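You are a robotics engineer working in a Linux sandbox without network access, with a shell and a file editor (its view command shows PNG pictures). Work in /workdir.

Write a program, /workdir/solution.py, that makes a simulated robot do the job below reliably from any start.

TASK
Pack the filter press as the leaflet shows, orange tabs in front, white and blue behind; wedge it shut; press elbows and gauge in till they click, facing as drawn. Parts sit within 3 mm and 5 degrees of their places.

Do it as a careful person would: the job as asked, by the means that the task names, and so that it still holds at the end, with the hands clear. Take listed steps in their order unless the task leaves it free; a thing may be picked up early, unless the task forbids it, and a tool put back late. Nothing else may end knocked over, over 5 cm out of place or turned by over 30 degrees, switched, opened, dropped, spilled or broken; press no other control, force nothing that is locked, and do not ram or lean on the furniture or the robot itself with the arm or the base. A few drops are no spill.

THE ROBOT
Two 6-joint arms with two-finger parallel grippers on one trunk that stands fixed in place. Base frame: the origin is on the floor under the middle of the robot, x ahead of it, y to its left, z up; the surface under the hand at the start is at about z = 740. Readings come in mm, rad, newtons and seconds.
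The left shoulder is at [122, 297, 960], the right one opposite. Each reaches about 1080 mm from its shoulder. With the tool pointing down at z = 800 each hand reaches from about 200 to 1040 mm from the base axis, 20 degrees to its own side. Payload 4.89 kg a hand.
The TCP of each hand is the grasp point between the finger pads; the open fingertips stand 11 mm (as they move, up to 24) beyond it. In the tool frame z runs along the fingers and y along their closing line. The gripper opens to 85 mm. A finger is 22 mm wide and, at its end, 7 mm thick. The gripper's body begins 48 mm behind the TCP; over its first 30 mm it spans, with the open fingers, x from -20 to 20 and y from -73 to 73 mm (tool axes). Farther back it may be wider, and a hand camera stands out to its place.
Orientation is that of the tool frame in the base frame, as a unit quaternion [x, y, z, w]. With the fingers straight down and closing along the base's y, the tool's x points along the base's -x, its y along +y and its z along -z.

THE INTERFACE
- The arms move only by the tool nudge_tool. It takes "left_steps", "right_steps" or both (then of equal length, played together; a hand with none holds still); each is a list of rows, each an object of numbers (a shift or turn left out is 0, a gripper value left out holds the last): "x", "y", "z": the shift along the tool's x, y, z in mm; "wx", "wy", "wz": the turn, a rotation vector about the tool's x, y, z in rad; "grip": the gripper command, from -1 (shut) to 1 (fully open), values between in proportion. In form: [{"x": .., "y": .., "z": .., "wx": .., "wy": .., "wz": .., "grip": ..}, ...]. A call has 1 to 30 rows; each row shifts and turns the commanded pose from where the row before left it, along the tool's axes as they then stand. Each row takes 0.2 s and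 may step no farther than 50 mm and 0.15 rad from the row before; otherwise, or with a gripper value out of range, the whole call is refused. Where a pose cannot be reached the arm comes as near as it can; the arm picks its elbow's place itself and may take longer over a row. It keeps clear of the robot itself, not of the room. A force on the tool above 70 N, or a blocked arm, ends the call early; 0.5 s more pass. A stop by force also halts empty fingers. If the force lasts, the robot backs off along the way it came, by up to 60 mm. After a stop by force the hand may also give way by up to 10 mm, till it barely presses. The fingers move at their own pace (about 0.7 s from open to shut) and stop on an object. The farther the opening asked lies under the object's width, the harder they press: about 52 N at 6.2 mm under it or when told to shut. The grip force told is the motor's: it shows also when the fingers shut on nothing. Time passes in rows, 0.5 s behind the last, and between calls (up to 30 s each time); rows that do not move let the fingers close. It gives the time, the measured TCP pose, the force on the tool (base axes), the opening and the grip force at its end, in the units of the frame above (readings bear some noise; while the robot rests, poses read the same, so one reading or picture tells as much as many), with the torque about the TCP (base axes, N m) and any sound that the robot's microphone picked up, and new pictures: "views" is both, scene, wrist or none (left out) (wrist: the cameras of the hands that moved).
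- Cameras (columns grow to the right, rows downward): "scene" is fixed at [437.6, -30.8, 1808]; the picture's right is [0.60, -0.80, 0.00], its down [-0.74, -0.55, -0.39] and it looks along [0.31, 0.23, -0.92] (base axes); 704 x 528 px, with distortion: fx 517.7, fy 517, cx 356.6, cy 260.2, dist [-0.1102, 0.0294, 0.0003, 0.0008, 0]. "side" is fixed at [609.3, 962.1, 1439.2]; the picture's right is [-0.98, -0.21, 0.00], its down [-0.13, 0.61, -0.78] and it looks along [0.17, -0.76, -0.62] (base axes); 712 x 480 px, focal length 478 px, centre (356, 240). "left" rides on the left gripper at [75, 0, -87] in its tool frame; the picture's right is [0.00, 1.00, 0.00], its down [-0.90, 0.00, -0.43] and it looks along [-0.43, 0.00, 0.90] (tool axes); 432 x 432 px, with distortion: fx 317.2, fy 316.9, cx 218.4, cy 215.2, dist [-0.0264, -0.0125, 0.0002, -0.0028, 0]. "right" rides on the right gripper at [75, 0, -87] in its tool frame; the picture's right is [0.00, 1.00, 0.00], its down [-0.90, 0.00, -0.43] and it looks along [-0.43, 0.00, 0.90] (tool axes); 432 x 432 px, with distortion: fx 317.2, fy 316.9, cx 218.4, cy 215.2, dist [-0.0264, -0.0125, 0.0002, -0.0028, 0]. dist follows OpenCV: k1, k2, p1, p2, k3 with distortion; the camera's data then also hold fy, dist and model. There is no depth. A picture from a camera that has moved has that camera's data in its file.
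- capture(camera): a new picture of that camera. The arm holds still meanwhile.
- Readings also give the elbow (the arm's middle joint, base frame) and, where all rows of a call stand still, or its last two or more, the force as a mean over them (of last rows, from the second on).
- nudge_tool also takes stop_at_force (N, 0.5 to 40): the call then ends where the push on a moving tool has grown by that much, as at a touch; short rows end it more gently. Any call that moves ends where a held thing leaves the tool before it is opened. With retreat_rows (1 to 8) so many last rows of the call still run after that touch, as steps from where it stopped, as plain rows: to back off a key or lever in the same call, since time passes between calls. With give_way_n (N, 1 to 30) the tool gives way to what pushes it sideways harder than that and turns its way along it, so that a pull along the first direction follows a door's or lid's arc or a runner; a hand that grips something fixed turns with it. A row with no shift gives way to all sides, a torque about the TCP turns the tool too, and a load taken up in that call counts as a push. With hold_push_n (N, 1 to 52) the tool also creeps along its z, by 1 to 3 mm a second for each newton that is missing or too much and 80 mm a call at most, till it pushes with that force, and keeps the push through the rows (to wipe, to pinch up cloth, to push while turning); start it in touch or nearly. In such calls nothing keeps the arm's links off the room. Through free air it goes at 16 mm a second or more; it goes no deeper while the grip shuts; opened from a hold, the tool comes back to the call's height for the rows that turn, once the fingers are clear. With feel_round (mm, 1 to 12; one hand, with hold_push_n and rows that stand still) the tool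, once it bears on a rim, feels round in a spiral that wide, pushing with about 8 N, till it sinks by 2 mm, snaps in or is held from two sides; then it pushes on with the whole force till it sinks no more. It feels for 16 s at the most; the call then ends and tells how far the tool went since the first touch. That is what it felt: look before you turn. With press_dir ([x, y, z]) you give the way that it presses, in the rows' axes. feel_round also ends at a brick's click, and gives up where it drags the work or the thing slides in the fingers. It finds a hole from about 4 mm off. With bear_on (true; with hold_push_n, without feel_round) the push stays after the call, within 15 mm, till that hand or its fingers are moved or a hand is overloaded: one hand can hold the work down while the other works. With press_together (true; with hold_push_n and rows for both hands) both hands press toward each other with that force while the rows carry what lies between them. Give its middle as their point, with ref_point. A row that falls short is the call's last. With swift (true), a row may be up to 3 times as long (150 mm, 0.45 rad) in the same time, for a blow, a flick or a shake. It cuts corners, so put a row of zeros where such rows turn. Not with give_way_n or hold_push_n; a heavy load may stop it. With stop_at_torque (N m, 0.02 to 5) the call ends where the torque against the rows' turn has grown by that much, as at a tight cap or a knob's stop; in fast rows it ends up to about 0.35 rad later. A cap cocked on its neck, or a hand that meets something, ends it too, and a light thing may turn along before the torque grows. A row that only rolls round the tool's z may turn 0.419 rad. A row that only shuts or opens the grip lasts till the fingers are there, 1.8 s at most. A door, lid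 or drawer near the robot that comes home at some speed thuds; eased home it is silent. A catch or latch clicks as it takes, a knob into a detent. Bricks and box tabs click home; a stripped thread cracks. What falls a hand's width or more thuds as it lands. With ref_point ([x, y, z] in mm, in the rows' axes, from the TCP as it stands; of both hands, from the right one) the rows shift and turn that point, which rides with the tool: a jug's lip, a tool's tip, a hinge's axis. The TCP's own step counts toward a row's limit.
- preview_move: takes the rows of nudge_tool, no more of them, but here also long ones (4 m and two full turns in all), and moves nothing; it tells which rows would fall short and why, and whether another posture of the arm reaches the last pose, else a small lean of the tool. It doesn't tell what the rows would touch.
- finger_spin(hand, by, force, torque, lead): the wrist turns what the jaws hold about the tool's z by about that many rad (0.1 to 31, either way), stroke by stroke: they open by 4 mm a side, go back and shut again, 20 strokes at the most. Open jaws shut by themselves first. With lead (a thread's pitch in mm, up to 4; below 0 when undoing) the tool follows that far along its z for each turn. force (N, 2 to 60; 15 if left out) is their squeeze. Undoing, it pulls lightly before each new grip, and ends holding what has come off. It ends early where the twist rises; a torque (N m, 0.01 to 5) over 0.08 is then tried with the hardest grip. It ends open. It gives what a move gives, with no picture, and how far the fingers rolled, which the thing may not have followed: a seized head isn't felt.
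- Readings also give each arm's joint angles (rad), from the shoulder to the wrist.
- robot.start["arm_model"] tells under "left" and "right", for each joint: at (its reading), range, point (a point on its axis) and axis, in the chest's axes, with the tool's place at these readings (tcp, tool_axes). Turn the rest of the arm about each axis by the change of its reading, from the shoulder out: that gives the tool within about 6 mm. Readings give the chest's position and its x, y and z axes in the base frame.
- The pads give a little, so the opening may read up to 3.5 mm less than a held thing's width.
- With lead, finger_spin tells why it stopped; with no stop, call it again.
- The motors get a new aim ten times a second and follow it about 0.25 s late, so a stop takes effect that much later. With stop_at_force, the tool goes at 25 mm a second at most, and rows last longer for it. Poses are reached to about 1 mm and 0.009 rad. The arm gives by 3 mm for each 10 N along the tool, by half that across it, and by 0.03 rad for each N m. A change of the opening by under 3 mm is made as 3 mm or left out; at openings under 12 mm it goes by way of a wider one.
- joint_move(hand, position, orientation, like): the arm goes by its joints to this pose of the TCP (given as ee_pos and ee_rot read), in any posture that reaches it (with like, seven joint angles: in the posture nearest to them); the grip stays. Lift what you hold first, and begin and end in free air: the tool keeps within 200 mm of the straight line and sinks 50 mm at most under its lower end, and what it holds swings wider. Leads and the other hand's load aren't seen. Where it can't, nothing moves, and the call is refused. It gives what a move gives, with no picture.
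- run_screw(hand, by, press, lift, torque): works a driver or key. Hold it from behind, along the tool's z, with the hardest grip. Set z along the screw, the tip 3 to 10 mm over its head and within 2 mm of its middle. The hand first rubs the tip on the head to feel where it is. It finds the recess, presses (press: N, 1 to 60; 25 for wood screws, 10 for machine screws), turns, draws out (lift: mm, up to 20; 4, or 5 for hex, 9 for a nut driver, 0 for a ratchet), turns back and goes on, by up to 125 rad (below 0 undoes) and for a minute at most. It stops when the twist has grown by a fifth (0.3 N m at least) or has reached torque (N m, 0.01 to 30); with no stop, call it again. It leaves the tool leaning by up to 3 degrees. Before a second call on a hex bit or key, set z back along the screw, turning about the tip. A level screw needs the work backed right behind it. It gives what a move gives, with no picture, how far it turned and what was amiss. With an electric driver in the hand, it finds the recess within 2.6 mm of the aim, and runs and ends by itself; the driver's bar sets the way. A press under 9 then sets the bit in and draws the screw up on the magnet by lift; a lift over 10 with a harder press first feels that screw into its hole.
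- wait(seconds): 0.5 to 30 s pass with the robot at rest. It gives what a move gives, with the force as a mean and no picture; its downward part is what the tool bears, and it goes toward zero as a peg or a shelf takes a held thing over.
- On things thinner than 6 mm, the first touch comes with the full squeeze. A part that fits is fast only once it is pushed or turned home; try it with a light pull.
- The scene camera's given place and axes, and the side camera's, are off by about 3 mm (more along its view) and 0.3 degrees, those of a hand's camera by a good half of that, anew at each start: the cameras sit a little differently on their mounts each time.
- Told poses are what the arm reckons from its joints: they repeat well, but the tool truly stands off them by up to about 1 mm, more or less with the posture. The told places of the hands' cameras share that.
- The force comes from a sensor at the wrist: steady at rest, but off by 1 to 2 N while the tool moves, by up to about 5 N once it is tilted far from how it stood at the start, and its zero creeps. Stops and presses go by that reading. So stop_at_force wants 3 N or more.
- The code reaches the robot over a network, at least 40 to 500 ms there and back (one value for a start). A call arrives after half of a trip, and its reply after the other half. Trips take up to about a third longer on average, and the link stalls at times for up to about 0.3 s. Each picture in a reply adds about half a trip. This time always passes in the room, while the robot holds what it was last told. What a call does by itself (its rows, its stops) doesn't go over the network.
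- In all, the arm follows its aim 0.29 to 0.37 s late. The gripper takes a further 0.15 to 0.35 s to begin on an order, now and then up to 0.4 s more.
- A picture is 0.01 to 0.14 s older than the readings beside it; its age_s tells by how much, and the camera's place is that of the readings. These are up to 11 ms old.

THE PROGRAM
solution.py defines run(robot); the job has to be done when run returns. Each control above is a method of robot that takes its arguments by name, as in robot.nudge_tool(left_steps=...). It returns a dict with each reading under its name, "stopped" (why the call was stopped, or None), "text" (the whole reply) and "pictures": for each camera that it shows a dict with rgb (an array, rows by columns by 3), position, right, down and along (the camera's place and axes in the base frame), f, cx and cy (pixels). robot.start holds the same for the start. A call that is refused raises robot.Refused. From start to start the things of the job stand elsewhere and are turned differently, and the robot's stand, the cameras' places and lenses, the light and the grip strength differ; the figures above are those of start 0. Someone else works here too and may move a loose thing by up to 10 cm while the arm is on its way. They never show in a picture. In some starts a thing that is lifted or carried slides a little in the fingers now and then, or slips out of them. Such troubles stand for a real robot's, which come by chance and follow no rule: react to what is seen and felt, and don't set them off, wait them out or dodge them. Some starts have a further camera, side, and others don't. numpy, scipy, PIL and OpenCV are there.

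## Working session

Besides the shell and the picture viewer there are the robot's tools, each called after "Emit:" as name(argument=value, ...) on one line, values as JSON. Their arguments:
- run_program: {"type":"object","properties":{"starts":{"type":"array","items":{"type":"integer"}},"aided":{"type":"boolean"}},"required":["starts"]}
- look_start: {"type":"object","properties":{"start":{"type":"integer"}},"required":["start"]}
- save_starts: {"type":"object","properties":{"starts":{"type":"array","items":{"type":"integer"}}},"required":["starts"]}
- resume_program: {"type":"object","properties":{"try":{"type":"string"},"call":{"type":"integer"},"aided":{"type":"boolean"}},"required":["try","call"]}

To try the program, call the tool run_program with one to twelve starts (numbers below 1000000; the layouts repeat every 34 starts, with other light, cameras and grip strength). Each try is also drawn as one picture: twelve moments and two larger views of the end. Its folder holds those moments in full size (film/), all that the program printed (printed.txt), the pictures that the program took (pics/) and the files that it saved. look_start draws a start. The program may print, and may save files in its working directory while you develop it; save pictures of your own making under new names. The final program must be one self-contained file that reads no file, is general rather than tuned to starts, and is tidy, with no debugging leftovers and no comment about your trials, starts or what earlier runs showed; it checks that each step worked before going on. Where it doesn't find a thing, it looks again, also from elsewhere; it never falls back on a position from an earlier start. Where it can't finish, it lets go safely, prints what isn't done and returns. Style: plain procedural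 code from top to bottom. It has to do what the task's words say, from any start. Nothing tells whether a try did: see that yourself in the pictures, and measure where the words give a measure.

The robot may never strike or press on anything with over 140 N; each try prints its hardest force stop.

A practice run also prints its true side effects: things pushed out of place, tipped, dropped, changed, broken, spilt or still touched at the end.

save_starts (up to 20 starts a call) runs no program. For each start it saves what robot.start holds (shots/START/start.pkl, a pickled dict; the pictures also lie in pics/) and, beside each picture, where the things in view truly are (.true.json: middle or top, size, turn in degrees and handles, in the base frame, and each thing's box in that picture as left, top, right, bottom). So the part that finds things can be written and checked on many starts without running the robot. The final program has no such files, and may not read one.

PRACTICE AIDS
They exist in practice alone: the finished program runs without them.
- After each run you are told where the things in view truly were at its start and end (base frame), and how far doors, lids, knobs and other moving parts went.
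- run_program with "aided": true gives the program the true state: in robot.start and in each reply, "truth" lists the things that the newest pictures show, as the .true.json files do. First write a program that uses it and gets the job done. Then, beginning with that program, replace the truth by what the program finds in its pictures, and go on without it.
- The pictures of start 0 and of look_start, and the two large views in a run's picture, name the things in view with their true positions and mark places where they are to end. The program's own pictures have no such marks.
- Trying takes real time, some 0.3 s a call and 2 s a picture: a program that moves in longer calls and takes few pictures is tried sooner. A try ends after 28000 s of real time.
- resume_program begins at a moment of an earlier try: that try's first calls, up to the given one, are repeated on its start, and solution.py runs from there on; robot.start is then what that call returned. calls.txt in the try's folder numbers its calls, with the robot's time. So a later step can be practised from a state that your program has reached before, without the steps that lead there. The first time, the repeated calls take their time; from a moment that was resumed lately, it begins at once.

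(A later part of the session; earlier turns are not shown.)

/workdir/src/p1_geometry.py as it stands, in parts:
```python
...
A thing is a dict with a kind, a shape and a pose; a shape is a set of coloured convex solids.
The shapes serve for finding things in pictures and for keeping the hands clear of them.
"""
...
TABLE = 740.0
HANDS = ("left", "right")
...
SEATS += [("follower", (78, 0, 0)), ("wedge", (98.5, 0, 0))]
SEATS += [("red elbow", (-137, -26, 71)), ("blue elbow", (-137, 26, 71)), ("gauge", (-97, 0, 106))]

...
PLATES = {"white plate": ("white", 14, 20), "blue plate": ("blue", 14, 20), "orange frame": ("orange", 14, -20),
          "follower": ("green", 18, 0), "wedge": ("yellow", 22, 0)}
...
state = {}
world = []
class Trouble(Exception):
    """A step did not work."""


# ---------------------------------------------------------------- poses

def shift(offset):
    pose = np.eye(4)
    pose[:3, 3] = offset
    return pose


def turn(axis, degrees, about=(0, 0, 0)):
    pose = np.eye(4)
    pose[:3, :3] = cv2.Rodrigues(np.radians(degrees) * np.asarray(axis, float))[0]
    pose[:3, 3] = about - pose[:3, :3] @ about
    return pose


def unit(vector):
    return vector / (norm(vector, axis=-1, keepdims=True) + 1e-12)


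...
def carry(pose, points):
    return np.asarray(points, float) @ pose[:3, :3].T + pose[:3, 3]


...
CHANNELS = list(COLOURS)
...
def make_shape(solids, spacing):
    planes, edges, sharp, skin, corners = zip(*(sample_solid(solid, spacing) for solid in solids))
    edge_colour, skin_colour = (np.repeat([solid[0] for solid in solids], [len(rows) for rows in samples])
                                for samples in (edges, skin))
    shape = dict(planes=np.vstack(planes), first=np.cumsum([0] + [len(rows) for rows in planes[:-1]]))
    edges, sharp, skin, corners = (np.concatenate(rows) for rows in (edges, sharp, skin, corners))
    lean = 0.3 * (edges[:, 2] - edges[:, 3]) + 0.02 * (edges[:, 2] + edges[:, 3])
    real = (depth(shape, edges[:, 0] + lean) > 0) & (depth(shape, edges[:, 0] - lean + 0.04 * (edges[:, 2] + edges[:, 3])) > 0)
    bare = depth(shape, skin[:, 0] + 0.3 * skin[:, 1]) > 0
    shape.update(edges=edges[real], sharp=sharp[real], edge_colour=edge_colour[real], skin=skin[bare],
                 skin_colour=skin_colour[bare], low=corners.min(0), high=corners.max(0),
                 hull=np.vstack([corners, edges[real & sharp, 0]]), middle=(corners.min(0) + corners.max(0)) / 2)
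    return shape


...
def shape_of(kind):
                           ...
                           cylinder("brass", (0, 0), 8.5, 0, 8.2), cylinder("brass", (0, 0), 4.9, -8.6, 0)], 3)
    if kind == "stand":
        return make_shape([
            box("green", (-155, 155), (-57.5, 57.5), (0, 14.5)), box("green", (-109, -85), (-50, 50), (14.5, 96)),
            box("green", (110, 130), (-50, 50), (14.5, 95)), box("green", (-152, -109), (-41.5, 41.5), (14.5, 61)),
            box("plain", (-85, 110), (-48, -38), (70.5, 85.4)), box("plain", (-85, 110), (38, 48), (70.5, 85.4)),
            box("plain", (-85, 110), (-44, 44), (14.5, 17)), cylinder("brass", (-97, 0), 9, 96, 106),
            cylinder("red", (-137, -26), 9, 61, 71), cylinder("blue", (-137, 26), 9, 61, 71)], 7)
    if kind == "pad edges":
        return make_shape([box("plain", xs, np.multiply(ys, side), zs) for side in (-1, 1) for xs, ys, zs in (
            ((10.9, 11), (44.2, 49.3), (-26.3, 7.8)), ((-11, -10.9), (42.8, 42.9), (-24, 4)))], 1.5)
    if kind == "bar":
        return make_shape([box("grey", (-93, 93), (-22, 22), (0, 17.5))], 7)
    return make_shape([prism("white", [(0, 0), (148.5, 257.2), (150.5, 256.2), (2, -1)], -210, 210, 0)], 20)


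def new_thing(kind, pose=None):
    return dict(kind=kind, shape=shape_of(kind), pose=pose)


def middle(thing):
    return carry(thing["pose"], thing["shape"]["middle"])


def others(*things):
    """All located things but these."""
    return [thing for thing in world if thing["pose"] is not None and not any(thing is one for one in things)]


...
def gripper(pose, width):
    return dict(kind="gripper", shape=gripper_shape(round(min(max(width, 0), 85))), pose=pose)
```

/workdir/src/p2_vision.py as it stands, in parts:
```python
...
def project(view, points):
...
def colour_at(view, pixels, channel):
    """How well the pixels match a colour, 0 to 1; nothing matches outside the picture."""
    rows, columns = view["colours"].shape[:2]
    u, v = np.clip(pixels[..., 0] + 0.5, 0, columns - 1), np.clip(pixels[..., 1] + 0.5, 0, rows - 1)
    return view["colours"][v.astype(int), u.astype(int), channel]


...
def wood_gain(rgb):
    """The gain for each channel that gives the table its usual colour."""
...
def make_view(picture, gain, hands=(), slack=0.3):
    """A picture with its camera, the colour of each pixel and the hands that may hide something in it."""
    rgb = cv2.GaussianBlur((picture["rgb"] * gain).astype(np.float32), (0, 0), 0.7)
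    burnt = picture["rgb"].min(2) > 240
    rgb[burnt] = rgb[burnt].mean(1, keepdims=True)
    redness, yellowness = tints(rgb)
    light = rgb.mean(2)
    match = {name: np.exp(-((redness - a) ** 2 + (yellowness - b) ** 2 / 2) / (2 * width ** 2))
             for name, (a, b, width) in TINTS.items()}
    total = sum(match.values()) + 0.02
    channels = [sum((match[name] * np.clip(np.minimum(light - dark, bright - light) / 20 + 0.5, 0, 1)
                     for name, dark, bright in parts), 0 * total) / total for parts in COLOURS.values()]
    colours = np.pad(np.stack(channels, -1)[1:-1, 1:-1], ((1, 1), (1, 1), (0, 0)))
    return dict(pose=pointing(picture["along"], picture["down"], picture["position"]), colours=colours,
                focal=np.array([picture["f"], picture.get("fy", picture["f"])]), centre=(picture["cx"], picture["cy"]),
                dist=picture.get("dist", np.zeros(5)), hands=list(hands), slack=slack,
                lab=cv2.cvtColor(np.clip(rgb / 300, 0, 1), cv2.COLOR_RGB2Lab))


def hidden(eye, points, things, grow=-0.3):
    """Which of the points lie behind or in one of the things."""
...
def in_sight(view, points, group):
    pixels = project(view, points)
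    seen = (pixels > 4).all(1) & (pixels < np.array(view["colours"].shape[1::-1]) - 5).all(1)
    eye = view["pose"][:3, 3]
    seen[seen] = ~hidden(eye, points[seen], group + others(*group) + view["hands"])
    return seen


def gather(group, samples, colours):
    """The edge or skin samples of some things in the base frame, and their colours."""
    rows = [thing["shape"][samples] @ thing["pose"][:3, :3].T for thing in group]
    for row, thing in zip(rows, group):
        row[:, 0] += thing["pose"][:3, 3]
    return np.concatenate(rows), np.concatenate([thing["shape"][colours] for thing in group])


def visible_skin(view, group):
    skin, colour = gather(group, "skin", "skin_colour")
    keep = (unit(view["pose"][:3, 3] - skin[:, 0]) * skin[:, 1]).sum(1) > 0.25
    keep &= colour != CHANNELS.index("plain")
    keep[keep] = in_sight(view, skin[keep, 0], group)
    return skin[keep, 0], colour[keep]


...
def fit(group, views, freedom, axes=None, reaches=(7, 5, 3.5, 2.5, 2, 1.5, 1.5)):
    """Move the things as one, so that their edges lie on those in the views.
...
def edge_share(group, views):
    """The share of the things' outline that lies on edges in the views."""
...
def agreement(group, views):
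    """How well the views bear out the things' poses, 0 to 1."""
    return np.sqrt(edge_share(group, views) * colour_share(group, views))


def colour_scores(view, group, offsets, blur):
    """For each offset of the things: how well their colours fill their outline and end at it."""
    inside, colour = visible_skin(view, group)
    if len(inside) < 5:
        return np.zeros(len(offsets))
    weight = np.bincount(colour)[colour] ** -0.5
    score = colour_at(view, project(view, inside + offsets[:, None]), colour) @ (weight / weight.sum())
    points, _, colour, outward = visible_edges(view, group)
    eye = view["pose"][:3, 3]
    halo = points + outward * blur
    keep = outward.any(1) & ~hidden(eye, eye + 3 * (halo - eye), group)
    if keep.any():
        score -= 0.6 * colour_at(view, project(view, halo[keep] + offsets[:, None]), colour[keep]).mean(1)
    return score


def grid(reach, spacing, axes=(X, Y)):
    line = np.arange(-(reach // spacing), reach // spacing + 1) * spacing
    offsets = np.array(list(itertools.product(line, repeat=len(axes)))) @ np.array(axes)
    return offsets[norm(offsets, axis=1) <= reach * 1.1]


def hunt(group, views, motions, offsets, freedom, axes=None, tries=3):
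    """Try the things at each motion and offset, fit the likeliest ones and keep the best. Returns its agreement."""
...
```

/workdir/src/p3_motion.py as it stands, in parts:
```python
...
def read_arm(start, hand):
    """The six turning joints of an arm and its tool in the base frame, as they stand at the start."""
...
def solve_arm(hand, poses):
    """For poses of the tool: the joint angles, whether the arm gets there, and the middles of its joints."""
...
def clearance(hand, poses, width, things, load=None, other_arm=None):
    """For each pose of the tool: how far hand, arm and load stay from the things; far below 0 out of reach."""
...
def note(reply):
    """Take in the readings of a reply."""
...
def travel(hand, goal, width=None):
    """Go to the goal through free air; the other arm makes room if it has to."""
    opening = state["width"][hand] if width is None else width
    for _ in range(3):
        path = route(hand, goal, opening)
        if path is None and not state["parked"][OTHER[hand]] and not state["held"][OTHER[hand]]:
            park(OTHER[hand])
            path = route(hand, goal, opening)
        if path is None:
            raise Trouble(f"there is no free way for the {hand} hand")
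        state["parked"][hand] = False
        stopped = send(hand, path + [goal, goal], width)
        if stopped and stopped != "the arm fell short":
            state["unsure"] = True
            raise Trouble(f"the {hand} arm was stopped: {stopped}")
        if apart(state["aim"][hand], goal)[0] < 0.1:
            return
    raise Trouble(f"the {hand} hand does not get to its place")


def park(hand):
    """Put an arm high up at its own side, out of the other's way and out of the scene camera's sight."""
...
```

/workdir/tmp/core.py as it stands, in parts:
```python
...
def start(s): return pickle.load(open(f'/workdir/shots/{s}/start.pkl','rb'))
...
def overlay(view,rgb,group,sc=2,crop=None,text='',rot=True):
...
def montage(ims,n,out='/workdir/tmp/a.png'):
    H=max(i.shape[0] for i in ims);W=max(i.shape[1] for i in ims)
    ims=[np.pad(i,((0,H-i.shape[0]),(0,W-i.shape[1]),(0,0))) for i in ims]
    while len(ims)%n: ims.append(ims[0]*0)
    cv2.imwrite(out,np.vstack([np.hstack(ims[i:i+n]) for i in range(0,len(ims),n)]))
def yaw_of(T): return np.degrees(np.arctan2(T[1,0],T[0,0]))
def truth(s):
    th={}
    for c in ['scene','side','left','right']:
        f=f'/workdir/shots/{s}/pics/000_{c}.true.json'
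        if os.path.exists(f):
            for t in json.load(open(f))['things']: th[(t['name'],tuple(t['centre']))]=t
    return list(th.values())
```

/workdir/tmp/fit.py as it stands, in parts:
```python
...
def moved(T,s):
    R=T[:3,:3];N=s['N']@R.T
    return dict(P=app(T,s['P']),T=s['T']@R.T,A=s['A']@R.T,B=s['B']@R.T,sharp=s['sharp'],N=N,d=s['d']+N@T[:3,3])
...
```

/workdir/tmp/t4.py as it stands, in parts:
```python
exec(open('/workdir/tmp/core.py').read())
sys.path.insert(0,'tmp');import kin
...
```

View /workdir/tmp/a.png

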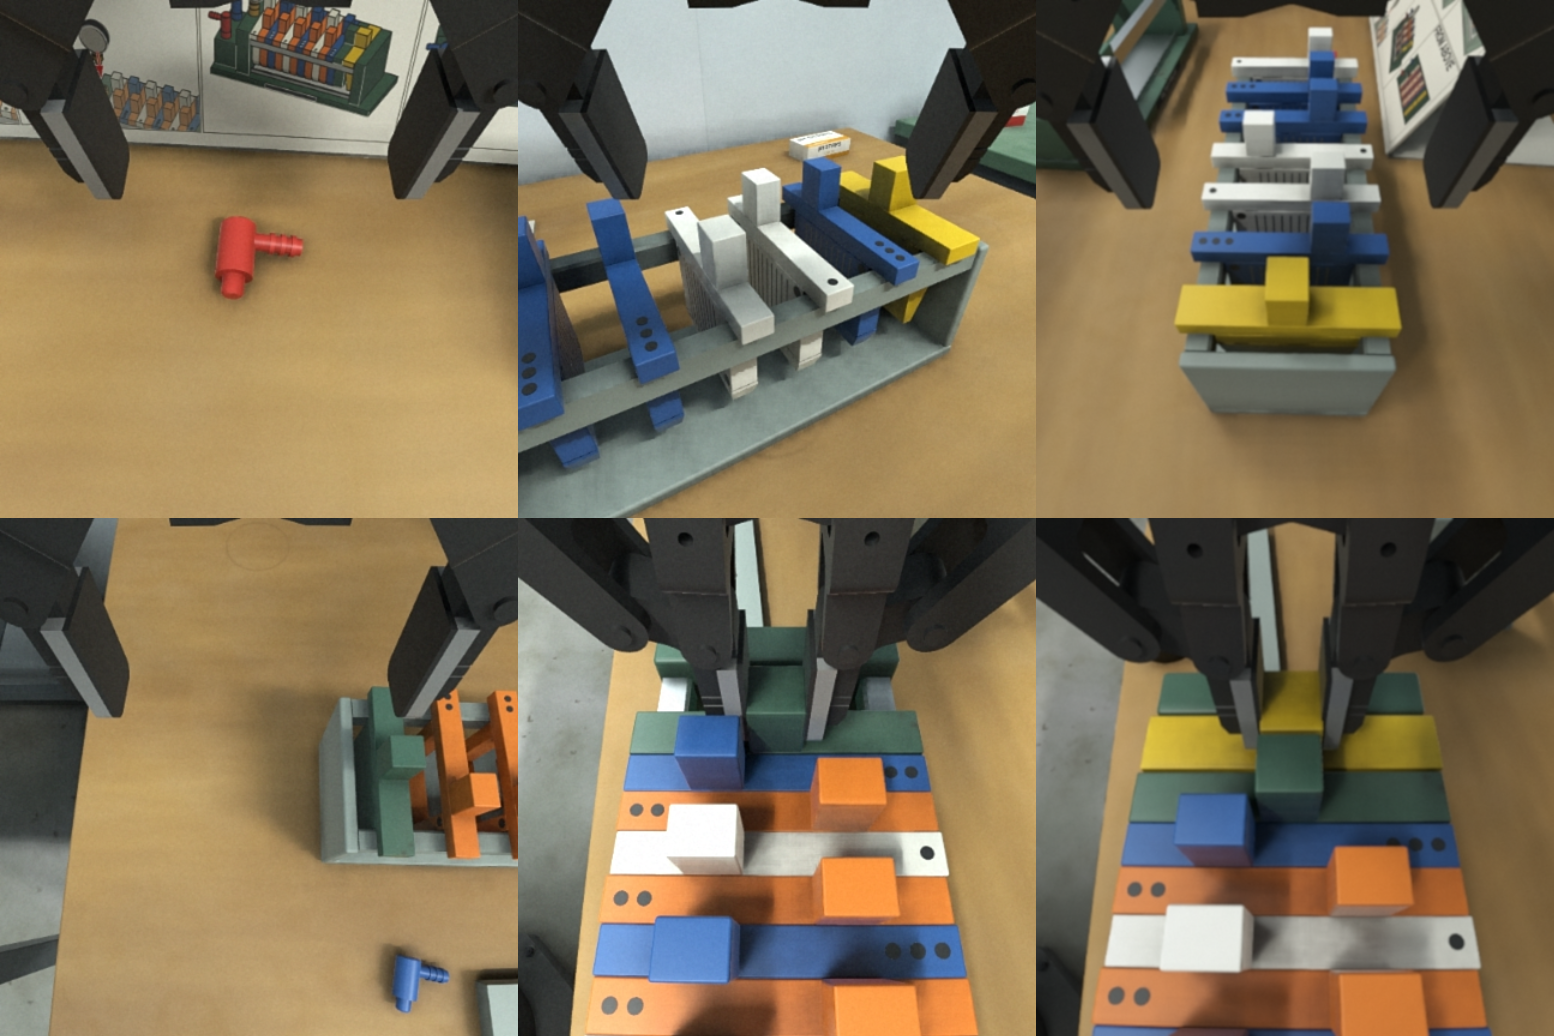

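```bash
cd /workdir; python3 - <<'E'
s=open('src/p2_vision.py').read()
s=s.replace('''    rows, columns = view["colours"].shape[:2]
    u, v = np.clip(pixels[..., 0] + 0.5, 0, columns - 1), np.clip(pixels[..., 1] + 0.5, 0, rows - 1)
    return view["colours"][v.astype(int), u.astype(int), channel]''','''    pixels = np.clip(pixels + 0.5, 0, view["size"] - 1).astype(int)
    return view["colours"][pixels[..., 1], pixels[..., 0], channel]''')
s=s.replace('''(pixels < np.array(view["colours"].shape[1::-1]) - 5).all(1)''','''(pixels < view["size"] - 5).all(1)''')
s=s.replace('''hands=list(hands), slack=slack,''','''size=np.array(rgb.shape[1::-1]), hands=list(hands), slack=slack,''')
s=s.replace('''def visible_skin(view, group):
    skin, colour = gather(group, "skin", "skin_colour")
    keep = (unit(view["pose"][:3, 3] - skin[:, 0]) * skin[:, 1]).sum(1) > 0.25
    keep &= colour != CHANNELS.index("plain")
''','''def thinned(keep, colour, most):
    """The same choice of samples, but not many more than so many of each colour."""
    counts = np.bincount(colour[keep], minlength=len(CHANNELS))
    return keep & (np.arange(len(keep)) * 0.618 % 1 * counts[colour] < most)


def visible_skin(view, group):
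    skin, colour = gather(group, "skin", "skin_colour")
    keep = (unit(view["pose"][:3, 3] - skin[:, 0]) * skin[:, 1]).sum(1) > 0.25
    keep = thinned(keep & (colour != CHANNELS.index("plain")), colour, 200)
''')
s=s.replace('''    halo = points + outward * blur
    keep = outward.any(1) & ~hidden(eye, eye + 3 * (halo - eye), group)
''','''    halo = points + outward * blur
    keep = thinned(outward.any(1) & ~hidden(eye, eye + 3 * (halo - eye), group), colour, 80)
''')
open('src/p2_vision.py','w').write(s)
E
cat > src/p4_looking.py <<'E'
# ---------------------------------------------------------------- looking

CELL = 5.0
CELLS = np.stack(np.meshgrid(np.arange(-200, 1500, CELL), np.arange(-1400, 1400, CELL), [0.0]), -1)[:, :, 0]
# What betrays a thing from afar: colour, height and size of its blot, and how far its middle may be from that.
BLOTS = {"stand": ("green", 60, 60, 160), "full frame rack": ("orange", 90, 50, 80),
         "full plate rack": ("blue", 90, 60, 90), "leaflet": ("white", 130, 70, 160), "bar": ("grey", 17, 18, 90),
         "red elbow": ("red", 10, 8, 20), "blue elbow": ("blue", 10, 8, 20), "gauge": ("black", 16, 12, 26)}
BLOTS.update({kind: (colour, 14, 22, 48) for kind, (colour, _, _) in PLATES.items()})
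STANDING = (10, 10, 0.5, 0.1, 0.1, 5)
LYING = (10, 10, 0.5, 2, 2, 10)


def calibrate(hand, shot):
    """Find how the hand's camera truly sits, from the edges of the open finger pads."""
    view = make_view(shot, np.ones(3), slack=0.01)
    view["pose"] = inv(state["tool"][hand]) @ view["pose"]
    results = []
    for offset in grid(4, 2, (X, Y, Z)):
        pads = new_thing("pad edges", shift(offset))
        fit([pads], [view], (3, 3, 3, 0.01, 0.01, 0.01), view["pose"], (5, 4, 3, 2, 1.5))
        results.append((edge_share([pads], [view]), inv(pads["pose"]) @ view["pose"]))
    score, mount = max(results, key=lambda entry: entry[0])
    if score > state["lens"][hand]["score"]:
        state["lens"][hand] = dict(view, score=score, pose=mount, mend=inv(view["pose"]) @ mount)


def photograph(camera):
    shot = state["robot"].capture(camera=camera)["pictures"][camera]
    gains = state["gains"].setdefault(camera, [])
    gain = wood_gain(shot["rgb"])
    if gain is not None:
        gains.append(gain)
    view = make_view(shot, np.median(gains, axis=0) if gains else np.ones(3),
                     [gripper(state["tool"][hand], state["width"][hand]) for hand in HANDS], 0.4 if camera in HANDS else 2)
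    if camera in HANDS:
        if state["width"][camera] >= 85 and state["lens"][camera]["score"] < 0.95:
            calibrate(camera, shot)
        view["pose"] = view["pose"] @ state["lens"][camera]["mend"]
    return view


def look(points, distance, group=(), hands=HANDS, unlike=()):
    """Take a picture with a free hand, from where it sees most of the points and unlike the views given."""
    target, options = (points.min(0) + points.max(0)) / 2, []
    points = points[::len(points) // 60 + 1]
    for hand in hands:
        if state["held"][hand]:
            continue
        lens = state["lens"][hand]
        aim = carry(lens["pose"], distance * unit(np.array([0, -0.2, 1])))
        sideways = np.cross(unit((target - state["arms"][hand]["points"][0]) * (1, 1, 0)), Z)
        tools = [turn(sideways, lean) @ turn(Z, yaw) @ turn(Y, 180) for lean in (0, 18, 36, 50, -18) for yaw in range(0, 360, 30)]
        tools = [shift(target - carry(tool, aim)) @ tool for tool in tools]
        joints, reached, _ = solve_arm(hand, [state["aim"][hand], *tools])
        for index in np.flatnonzero(reached[1:]):
            tool = tools[index]
            view = dict(lens, pose=tool @ lens["pose"], hands=[gripper(tool, 85)])
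            ray = unit(target - view["pose"][:3, 3])
            cost = 1 + ray[2] - 2 * in_sight(view, points, list(group)).mean() + 0.02 * abs(joints[1 + index] - joints[0]).sum()
            cost += sum(4 * max(0, ray @ unit(target - other["pose"][:3, 3]) - 0.75) for other in unlike)
            options.append((cost, hand, tool))
    for _, hand, tool in sorted(options, key=lambda option: option[0]):
        if clearance(hand, [tool], 85, others())[0] > 12:
            try:
                travel(hand, tool, 85)
            except NoWay:
                continue
            return photograph(hand)
    raise NoWay("no camera gets a close view")


def top_points(group):
    skin, _ = gather(group, "skin", "skin_colour")
    return skin[skin[:, 1, 2] > 0.5, 0]


def map_table(view):
    """Which cells belong to the table: the convex hull of the largest wooden patch."""
    wood = colour_at(view, project(view, CELLS + Z * state["table"]), CHANNELS.index("wood")) > 0.5
    patches = cv2.morphologyEx(wood.astype(np.uint8), cv2.MORPH_OPEN, np.ones((5, 5), np.uint8))
    count, labels, sizes, _ = cv2.connectedComponentsWithStats(cv2.dilate(patches, np.ones((9, 9), np.uint8)))
    if count < 2:
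        return None
    largest = patches * (labels == 1 + sizes[1:, cv2.CC_STAT_AREA].argmax())
    return cv2.fillConvexPoly(np.zeros_like(patches), cv2.convexHull(cv2.findNonZero(largest)), 1) > 0


def blots(view, kind, count=3):
    """The likeliest spots on the table for a thing, by its colour where no other thing explains that."""
    colour, height, size, _ = BLOTS[kind]
    points = CELLS + Z * (state["table"] + height)
    match = colour_at(view, project(view, points), CHANNELS.index(colour)) * state["top"]
    match[match < 0.2] = 0
    match[match > 0] *= ~hidden(view["pose"][:3, 3], points[match > 0], others() + view["hands"], 2 + 2 * view["slack"])
    density = cv2.GaussianBlur(match, (0, 0), size / CELL)
    if size < 25:
        density -= cv2.GaussianBlur(match, (0, 0), 2.5 * size / CELL)
    spots = []
    while len(spots) < count and density.max() > 0.04:
        spots.append(CELLS.reshape(-1, 3)[density.argmax()] + Z * state["table"])
        density[norm((CELLS - spots[-1])[..., :2], axis=2) < 3 * size] = 0
    return spots


def rests(kind):
    """The poses in which a thing may rest on the table, with its middle over the origin."""
    if kind in PLATES:
        poses = [shift(Z * PLATES[kind][1] / 2) @ turn(Y, 90 * side) for side in (1, -1)]
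    elif kind.endswith("elbow"):
        poses = [shift(Z * 8.4) @ turn(X, 90 * side) @ turn(Z, 8.5 * side) for side in (1, -1)]
    elif kind == "gauge":
        poses = [shift(Z * 8.6) @ turn(X, 90 * side) for side in (1, -1)]
    else:
        poses = [np.eye(4)]
    return [shift(-carry(pose, shape_of(kind)["middle"]) * (1, 1, 0)) @ pose for pose in poses]


def seek(thing, views, spot, reach):
    """Find a thing that rests near a spot on the table, however it is turned. Returns the agreement."""
    small = reach < 60
    yaws = range(0, 180 if thing["kind"].endswith(("rack", "bar")) else 360, 15 if small else 6)
    thing["pose"] = np.eye(4)
    poses = [shift(spot) @ turn(Z, yaw) @ rest for rest in rests(thing["kind"]) for yaw in yaws]
    return hunt([thing], views, poses, grid(reach, reach / (8 if small else 13)), LYING if small else STANDING, tries=5)


def overviews():
    """Views of the table: of the fixed cameras first, then of the hands, beginning where those saw nothing."""
    for hand in HANDS:
        park(hand)
    want = np.ones(CELLS.shape[:2], np.float32)
    for camera in ("scene", "side"):
        if camera in state["robot"].start["pictures"]:
            view = photograph(camera)
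            if state["top"] is None:
                state["top"] = map_table(view)
                if state["top"] is None:
                    raise Trouble("the table is not found")
            yield view
            if camera == "scene":
                want[state["top"]] -= 0.9 * in_sight(view, CELLS[state["top"]] + Z * (state["table"] + 8), [])
    want *= state["top"] & (np.minimum(*(norm((CELLS - arm["points"][0])[..., :2], axis=2) for arm in state["arms"].values())) < 1050)
    for thing in others():
        local = carry(inv(thing["pose"]), CELLS + Z * state["table"])[..., :2]
        want[((local > thing["shape"]["low"][:2] - 10) & (local < thing["shape"]["high"][:2] + 10)).all(2)] *= 0.1
    for _ in range(10):
        spot = CELLS.reshape(-1, 3)[cv2.GaussianBlur(want, (0, 0), 70 / CELL).argmax()]
        distance = norm(CELLS - spot, axis=2)
        near = (distance < 170) & (want >= 0.5 * want[distance < 170].max())
        want[distance < 70] *= 0.2
        try:
            view = look(CELLS[near] + Z * (state["table"] + 8), 400)
        except NoWay:
            want[near] = 0
            continue
        yield view
        want[want > 0] *= 1 - 0.97 * in_sight(view, CELLS[want > 0] + Z * (state["table"] + 8), [])


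def spot_in(view, thing, enough):
    """The poses in which a view shows a thing well enough, best first."""
    found = []
    for spot in blots(view, thing["kind"]):
        found.append((seek(thing, [view], spot, BLOTS[thing["kind"]][3]), thing["pose"]))
        thing["pose"] = None
        if found[-1][0] > enough + 0.25:
            break
    return [pose for score, pose in sorted(found, key=lambda entry: -entry[0]) if score > enough]


E
python3 - <<'E'
s=open('/workdir/src/p1_geometry.py').read()
s=s.replace('''    """A step did not work."""
''','''    """A step did not work."""


class NoWay(Trouble):
    """An arm cannot get to where it is wanted; nothing has moved."""
''')
open('/workdir/src/p1_geometry.py','w').write(s)
s=open('/workdir/src/p3_motion.py').read()
s=s.replace('raise Trouble(f"there is no free way','raise NoWay(f"there is no free way')
open('/workdir/src/p3_motion.py','w').write(s)
E
cat > src/p9_main.py <<'E'
# ---------------------------------------------------------------- the job

def start_up(robot):
    world.clear()
    state.update(robot=robot, table=TABLE, top=None, clicks=0, unsure=False, tool={}, width={}, gains={},
                 held=dict.fromkeys(HANDS), parked=dict.fromkeys(HANDS, False),
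                 arms={hand: read_arm(robot.start, hand) for hand in HANDS},
                 lens={hand: dict(score=-1) for hand in HANDS})
    note(robot.start)
    state["aim"] = dict(state["tool"])
    for hand in HANDS:
        calibrate(hand, robot.start["pictures"][hand])


E
cat > tmp/dev_survey.py <<'E'
def run(robot):
    start_up(robot)
    print([round(state['lens'][h]['score'],2) for h in HANDS])
    for h in HANDS: park(h)
    robot.capture(camera='scene')
    print(state['reply']['t'])
E
cat > tmp/build.sh <<'E'
#!/bin/bash
# build.sh [dev files...]
cd /workdir; cat src/p[0-9]_*.py "$@" > solution.py; python3 -m pyflakes solution.py 2>/dev/null; python3 -c "compile(open('solution.py').read(),'s','exec')"; wc -l solution.py
E
chmod +x tmp/build.sh; tmp/build.sh tmp/dev_survey.py
```

```text
999 solution.py
```

Emit:
run_program(starts=[17])

```text
start 17: the program ran to its end; ended at 9 s after 3 calls; force stops 0; side effects: none; picture: runs/008_start17/film.png
truly, at the start (base frame, mm): filter press stand middle [574.0, -458.0, 793.0], turned -5.0 degrees; white filter plate middle [372.0, -783.0, 812.0], turned -131.0 degrees; orange cake frame middle [757.0, -337.0, 812.0], turned -142.0 degrees; blue wash plate middle [347.0, -812.0, 812.0], turned -131.0 degrees; orange cake frame middle [787.0, -313.0, 812.0], turned -142.0 degrees; white filter plate middle [396.0, -754.0, 812.0], turned 49.0 degrees; orange cake frame middle [817.0, -290.0, 812.0], turned 38.0 degrees; blue wash plate middle [421.0, -725.0, 812.0], turned -131.0 degrees; orange cake frame middle [847.0, -267.0, 812.0], turned -142.0 degrees; white filter plate middle [471.0, -668.0, 812.0], turned -131.0 degrees; orange cake frame middle [877.0, -243.0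, 812.0], turned -142.0 degrees; blue wash plate middle [446.0, -697.0, 812.0], turned -131.0 degrees; press follower middle [907.0, -220.0, 812.0], turned -142.0 degrees; closing wedge middle [322.0, -841.0, 812.0], turned -131.0 degrees; red feed elbow middle [848.0, -60.0, 747.0], turned 92.0 degrees; blue filtrate elbow middle [664.0, -148.0, 747.0], turned 119.0 degrees
truly, at the end (base frame, mm): filter press stand middle [574.0, -458.0, 793.0], turned -5.0 degrees; white filter plate middle [372.0, -783.0, 812.0], turned -131.0 degrees; orange cake frame middle [757.0, -337.0, 812.0], turned -142.0 degrees; blue wash plate middle [347.0, -812.0, 812.0], turned -131.0 degrees; orange cake frame middle [787.0, -313.0, 812.0], turned -142.0 degrees; white filter plate middle [396.0, -754.0, 812.0], turned 49.0 degrees; orange cake frame middle [817.0, -290.0, 812.0], turned 38.0 degrees; blue wash plate middle [421.0, -725.0, 812.0], turned -131.0 degrees; orange cake frame middle [847.0, -267.0, 812.0], turned -142.0 degrees; white filter plate middle [471.0, -668.0, 812.0], turned -131.0 degrees; orange cake frame middle [877.0, -243.0, 812.0], turned -142.0 degrees; blue wash plate middle [446.0, -697.0, 812.0], turned -131.0 degrees; press follower middle [907.0, -220.0, 812.0], turned -142.0 degrees; closing wedge middle [322.0, -841.0, 812.0], turned -131.0 degrees; red feed elbow middle [848.0, -60.0, 747.0], turned 92.0 degrees; blue filtrate elbow middle [664.0, -148.0, 747.0], turned 119.0 degrees
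[np.float64(0.96), np.float64(0.97)]
8.5
```

```bash
cd /workdir; ls runs/008_start17 runs/008_start17/pics; cat runs/008_start17/pics/*scene.json | head -c 700; cat runs/008_start17/calls.txt | cut -c1-200
cat > tmp/t5.py <<'E'
exec(open('/workdir/tmp/core.py').read())
class R: pass
def rel(T,t,per=360): return [round(float(norm(T[:2,3]-t['centre'][:2]))),round((yaw_of(T)-t['yaw']+per/2)%per-per/2)]
ims=[]
for s in map(int,sys.argv[1:]):
    r=R();r.start=st=start(s);start_up(r);p=st['pictures']['scene'];g=wood_gain(p['rgb']);t0=time.time()
    v=make_view(p,g,[gripper(state['tool'][h],85) for h in HANDS],2);state['top']=map_table(v);th=truth(s);out=''
    for kind in('stand','full frame rack','full plate rack','leaflet','bar','red elbow','blue elbow','gauge'):
        t=new_thing(kind);res=[]
        for sp in blots(v,kind):
            sc=seek(t,[v],sp,BLOTS[kind][3]);res.append((sc,t['pose'],edge_share([t],[v])));t['pose']=None
            if sc>.65: break
        if not res: out+=f' {kind[-9:]}:none';continue
        res.sort(key=lambda e:-e[0]);t['pose']=res[0][1]
        out+=f' {kind.replace("full ","")[:5]}:'+'/'.join(f'{e[0]:.2f}' for e in res[:2])
        if kind=='stand': out+=str(rel(t['pose'],[x for x in th if 'stand' in x['name']][0]))
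        if 'elbow' in kind:
            m=[x for x in th if 'elbow' in x['name'] and kind[:3] in x['name']]
            if m: out+=str(rel(shift(middle(t))@turn(Z,yaw_of(t['pose'])),m[0]))
        if 'rack' in kind:
            m=[x for x in th if any(k in x['name'] for k in(('orange','follower') if 'frame' in kind else('plate','wedge')))]
            out+=str(rel(t['pose'],dict(centre=np.mean([x['centre'] for x in m],0),yaw=m[0]['yaw']),180))
        if res[0][0]>.3: world.append(t)
    print(s,out.replace(', ',','),f'{time.time()-t0:.0f}s',flush=True)
    im=overlay(v,p['rgb'],world,1,text=str(s));ims.append(im)
    pickle.dump(im,open(f'/workdir/tmp/sv{s}.pkl','wb'))
E
(python3 tmp/t5.py $(seq 0 16) > tmp/o1.txt &  python3 tmp/t5.py $(seq 17 33) > tmp/o2.txt; wait); cat tmp/o1.txt tmp/o2.txt
```

```text
runs/008_start17:
calls.txt
film
film.png
pics
printed.txt
solution.py

runs/008_start17/pics:
000_left.json
000_left.png
000_right.json
000_right.png
000_scene.json
000_scene.png
000_side.json
000_side.png
004_scene.json
004_scene.png
{"position": [638.0, -288.5, 1946.1], "right": [-0.8423, 0.5389, 0.0], "down": [0.5247, 0.8201, -0.2284], "along": [-0.1231, -0.1924, -0.9736], "f": 356.4, "cx": 356.6, "cy": 260.2, "fy": 356.0, "dist": [-0.1102, 0.0294, 0.0003, 0.0008, 0], "model": "radial", "age_s": 0.095}{"position": [638.0, -288.5, 1946.1], "right": [-0.8423, 0.5389, 0.0], "down": [0.5247, 0.8201, -0.2284], "along": [-0.1231, -0.1924, -0.9736], "f": 356.4, "cx": 356.6, "cy": 260.2, "fy": 356.0, "dist": [-0.1102, 0.0294, 0.0003, 0.0008, 0], "model": "radial", "age_s": 0.074}1 5.8 s nudge_tool
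2 8.5 s nudge_tool
3 8.9 s capture
0  stand:0.83[8,0] frame:0.78[9,0] plate:0.82[8,0] leafl:0.69 bar:0.84 red e:0.85[9,1] blue :0.71[9,-1] gauge:0.77 5s
1  stand:0.72[3,0] frame:0.81[2,0] plate:0.81[3,0] leafl:0.73 bar:0.94 red e:0.55[3,-97] blue :0.58[3,-3] gauge:0.76 4s
2  stand:0.81[6,0] frame:0.76[5,0] plate:0.83[7,0] leafl:0.82 bar:0.87 red e:0.84[7,3] blue :0.65[5,4] gauge:0.73 5s
3  stand:0.60/0.60[11,0] frame:0.80[10,0] plate:0.75[11,0] leafl:0.75 bar:0.76 red e:0.79[10,-1] blue :0.53/0.31[11,1] gauge:0.78 7s
4  stand:0.83[8,0] frame:0.83[6,0] plate:0.75[9,0] leafl:0.77 bar:0.95 red e:0.88[8,-2] blue :0.76[6,-2] gauge:0.76 4s
5  stand:0.82[6,0] frame:0.79[5,1] plate:0.77[9,0] leafl:0.63/0.63 bar:0.79/0.54 red e:0.85[3,0] blue :0.69[6,0] gauge:0.86 6s
6  stand:0.78[7,0] frame:0.80[9,0] plate:0.73[7,0] leafl:0.67 bar:0.89 red e:0.87[7,1] blue :0.74[7,2] gauge:0.53/0.45 5s
7  stand:0.77[5,0] frame:0.71[5,1] plate:0.74[6,0] leafl:0.63/0.62 bar:0.87 red e:0.85[5,1] blue :0.54[5,2] gauge:0.83 6s
8  stand:0.77[5,0] frame:0.75[5,0] plate:0.75[4,0] leafl:0.67/0.61 bar:0.92 red e:0.80[5,-2] blue :0.32/0.32[293,16] gauge:0.82 6s
9  stand:0.74[6,0] frame:0.76[6,0] plate:0.73[7,-1] leafl:0.70 bar:0.83 red e:0.84[6,0] blue :0.67[5,3] gauge:0.49/0.48 5s
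10  stand:0.75[7,0] frame:0.73[6,0] plate:0.73[6,0] leafl:0.67 bar:0.91 red e:0.80[4,0] blue :0.55[6,-90] gauge:0.76 4s
11  stand:0.80[5,0] frame:0.80[6,1] plate:0.83[4,0] leafl:0.64/0.60 bar:0.88 red e:0.83[5,-1] blue :0.54[8,2] gauge:0.77 5s
12  stand:0.78[4,0] frame:0.74[5,0] plate:0.81[4,-1] leafl:0.60/0.58 bar:0.79 red e:0.83[5,-1] blue :0.70[4,3] gauge:0.75 6s
13  stand:0.73[2,0] frame:0.76[3,0] plate:0.79[3,0] leafl:0.71 bar:0.93 red e:0.85[3,-2] blue :0.55[3,-2] gauge:0.81 4s
14  stand:0.74[8,0] frame:0.79[6,0] plate:0.78[10,0] leafl:0.83 bar:0.93 red e:0.83[7,2] blue :0.60[8,-1] gauge:0.85 4s
15  stand:0.80[3,0] frame:0.78[4,0] plate:0.75[1,0] leafl:0.81 bar:0.91 red e:0.86[2,-2] blue :0.66[2,-1] gauge:0.79 4s
16  stand:0.74[8,1] frame:0.78[8,0] plate:0.82[7,1] leafl:0.79 bar:0.94 red e:0.75[7,-3] blue :0.39[10,-111] gauge:0.70 4s
17  stand:0.71[2,0] frame:0.73[3,0] plate:0.79[2,0] leafl:0.78 bar:0.93 red e:0.80[4,-2] blue :0.47[5,-103] gauge:0.76 4s
18  stand:0.79[6,0] frame:0.78[5,0] plate:0.80[7,-1] leafl:0.80 bar:0.94 red e:0.83[4,1] blue :0.66[3,-3] gauge:0.60/0.47 5s
19  stand:0.65/0.64[4,0] frame:0.74[4,0] plate:0.79[4,-1] leafl:0.82 bar:0.93 red e:0.81[5,-4] blue :0.48[5,-101] gauge:0.75 5s
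20  stand:0.72[4,0] frame:0.79[3,0] plate:0.79[5,1] leafl:0.80 bar:0.93 red e:0.79[4,0] blue :0.56/0.35[5,3] gauge:0.84 5s
21  stand:0.71[7,0] frame:0.79[8,0] plate:0.85[4,0] leafl:0.86 bar:0.95 red e:0.80[7,-5] blue :0.66[6,2] gauge:0.78/0.64 5s
22  stand:0.79[3,0] frame:0.68[5,0] plate:0.72[2,0] leafl:0.76 bar:0.88/0.58 red e:0.88[4,2] blue :0.69[4,-1] gauge:0.82 5s
23  stand:0.81[5,0] frame:0.81[3,-1] plate:0.68[6,0] leafl:0.74 bar:0.93/0.61 red elbow:none blue :0.72[4,-1] gauge:0.83 5s
24  stand:0.81[4,0] frame:0.84[4,0] plate:0.30/0.24[150,1] leafl:0.75 bar:0.68 red e:0.87[4,-3] blue :0.65[478,117] gauge:0.81/0.58 6s
25  stand:0.68[4,1] frame:0.75[4,0] late rack:none leafl:0.45/0.42 bar:0.93/0.65 red e:0.82[5,-1] blue :0.73[5,-1] gauge:0.62/0.54 6s
26  stand:0.79[5,0] frame:0.75[7,0] plate:0.68[5,0] leafl:0.75 bar:0.92 red e:0.85[8,-4] blue :0.65/0.32[9,-1] gauge:0.83 5s
27  stand:0.83[3,0] frame:0.78[3,0] plate:0.85[3,0] leafl:0.81 bar:0.90 red e:0.85[3,-1] blue :0.69[4,3] gauge:0.63/0.51 5s
28  stand:0.70[6,0] frame:0.77[7,0] plate:0.82[6,0] leafl:0.73 bar:0.83 red e:0.85[6,2] blue :0.64/0.35[7,3] gauge:0.56/0.51 5s
29  stand:0.64/0.64[8,0] frame:0.74[10,0] plate:0.74[5,1] leafl:0.78 bar:0.66 red e:0.85[11,1] blue :0.64[8,5] gauge:0.75 5s
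30  stand:0.71[3,0] frame:0.78[4,0] plate:0.79[3,0] leafl:0.68 bar:0.93 red e:0.83[3,0] blue :0.57[4,1] gauge:0.78 4s
31  stand:0.67[2,-1] frame:0.71[1,0] plate:0.76[5,0] leafl:0.69 bar:0.81 red e:0.78[3,1] blue :0.57[3,-91] gauge:0.85 4s
32  stand:0.68[8,0] frame:0.74[9,0] plate:0.69[7,0] leafl:0.71 bar:0.83/0.49 red e:0.57[8,-56] blue :0.61/0.30[11,2] gauge:0.55/0.54 5s
33  stand:0.67[2,0] frame:0.64/0.39[1,0] plate:0.69[2,0] leafl:0.68 bar:0.78 red e:0.80[1,-2] blue :0.62[0,-1] gauge:0.80 5s
```

```bash
cd /workdir; python3 - <<'E'
exec(open('/workdir/tmp/core.py').read())
ims=[pickle.load(open(f'tmp/sv{s}.pkl','rb')) for s in(8,25,6,32,9)]+[cv2.imread('runs/008_start17/pics/004_scene.png')]
montage(ims,2)
E
```

```text
(no output)
```

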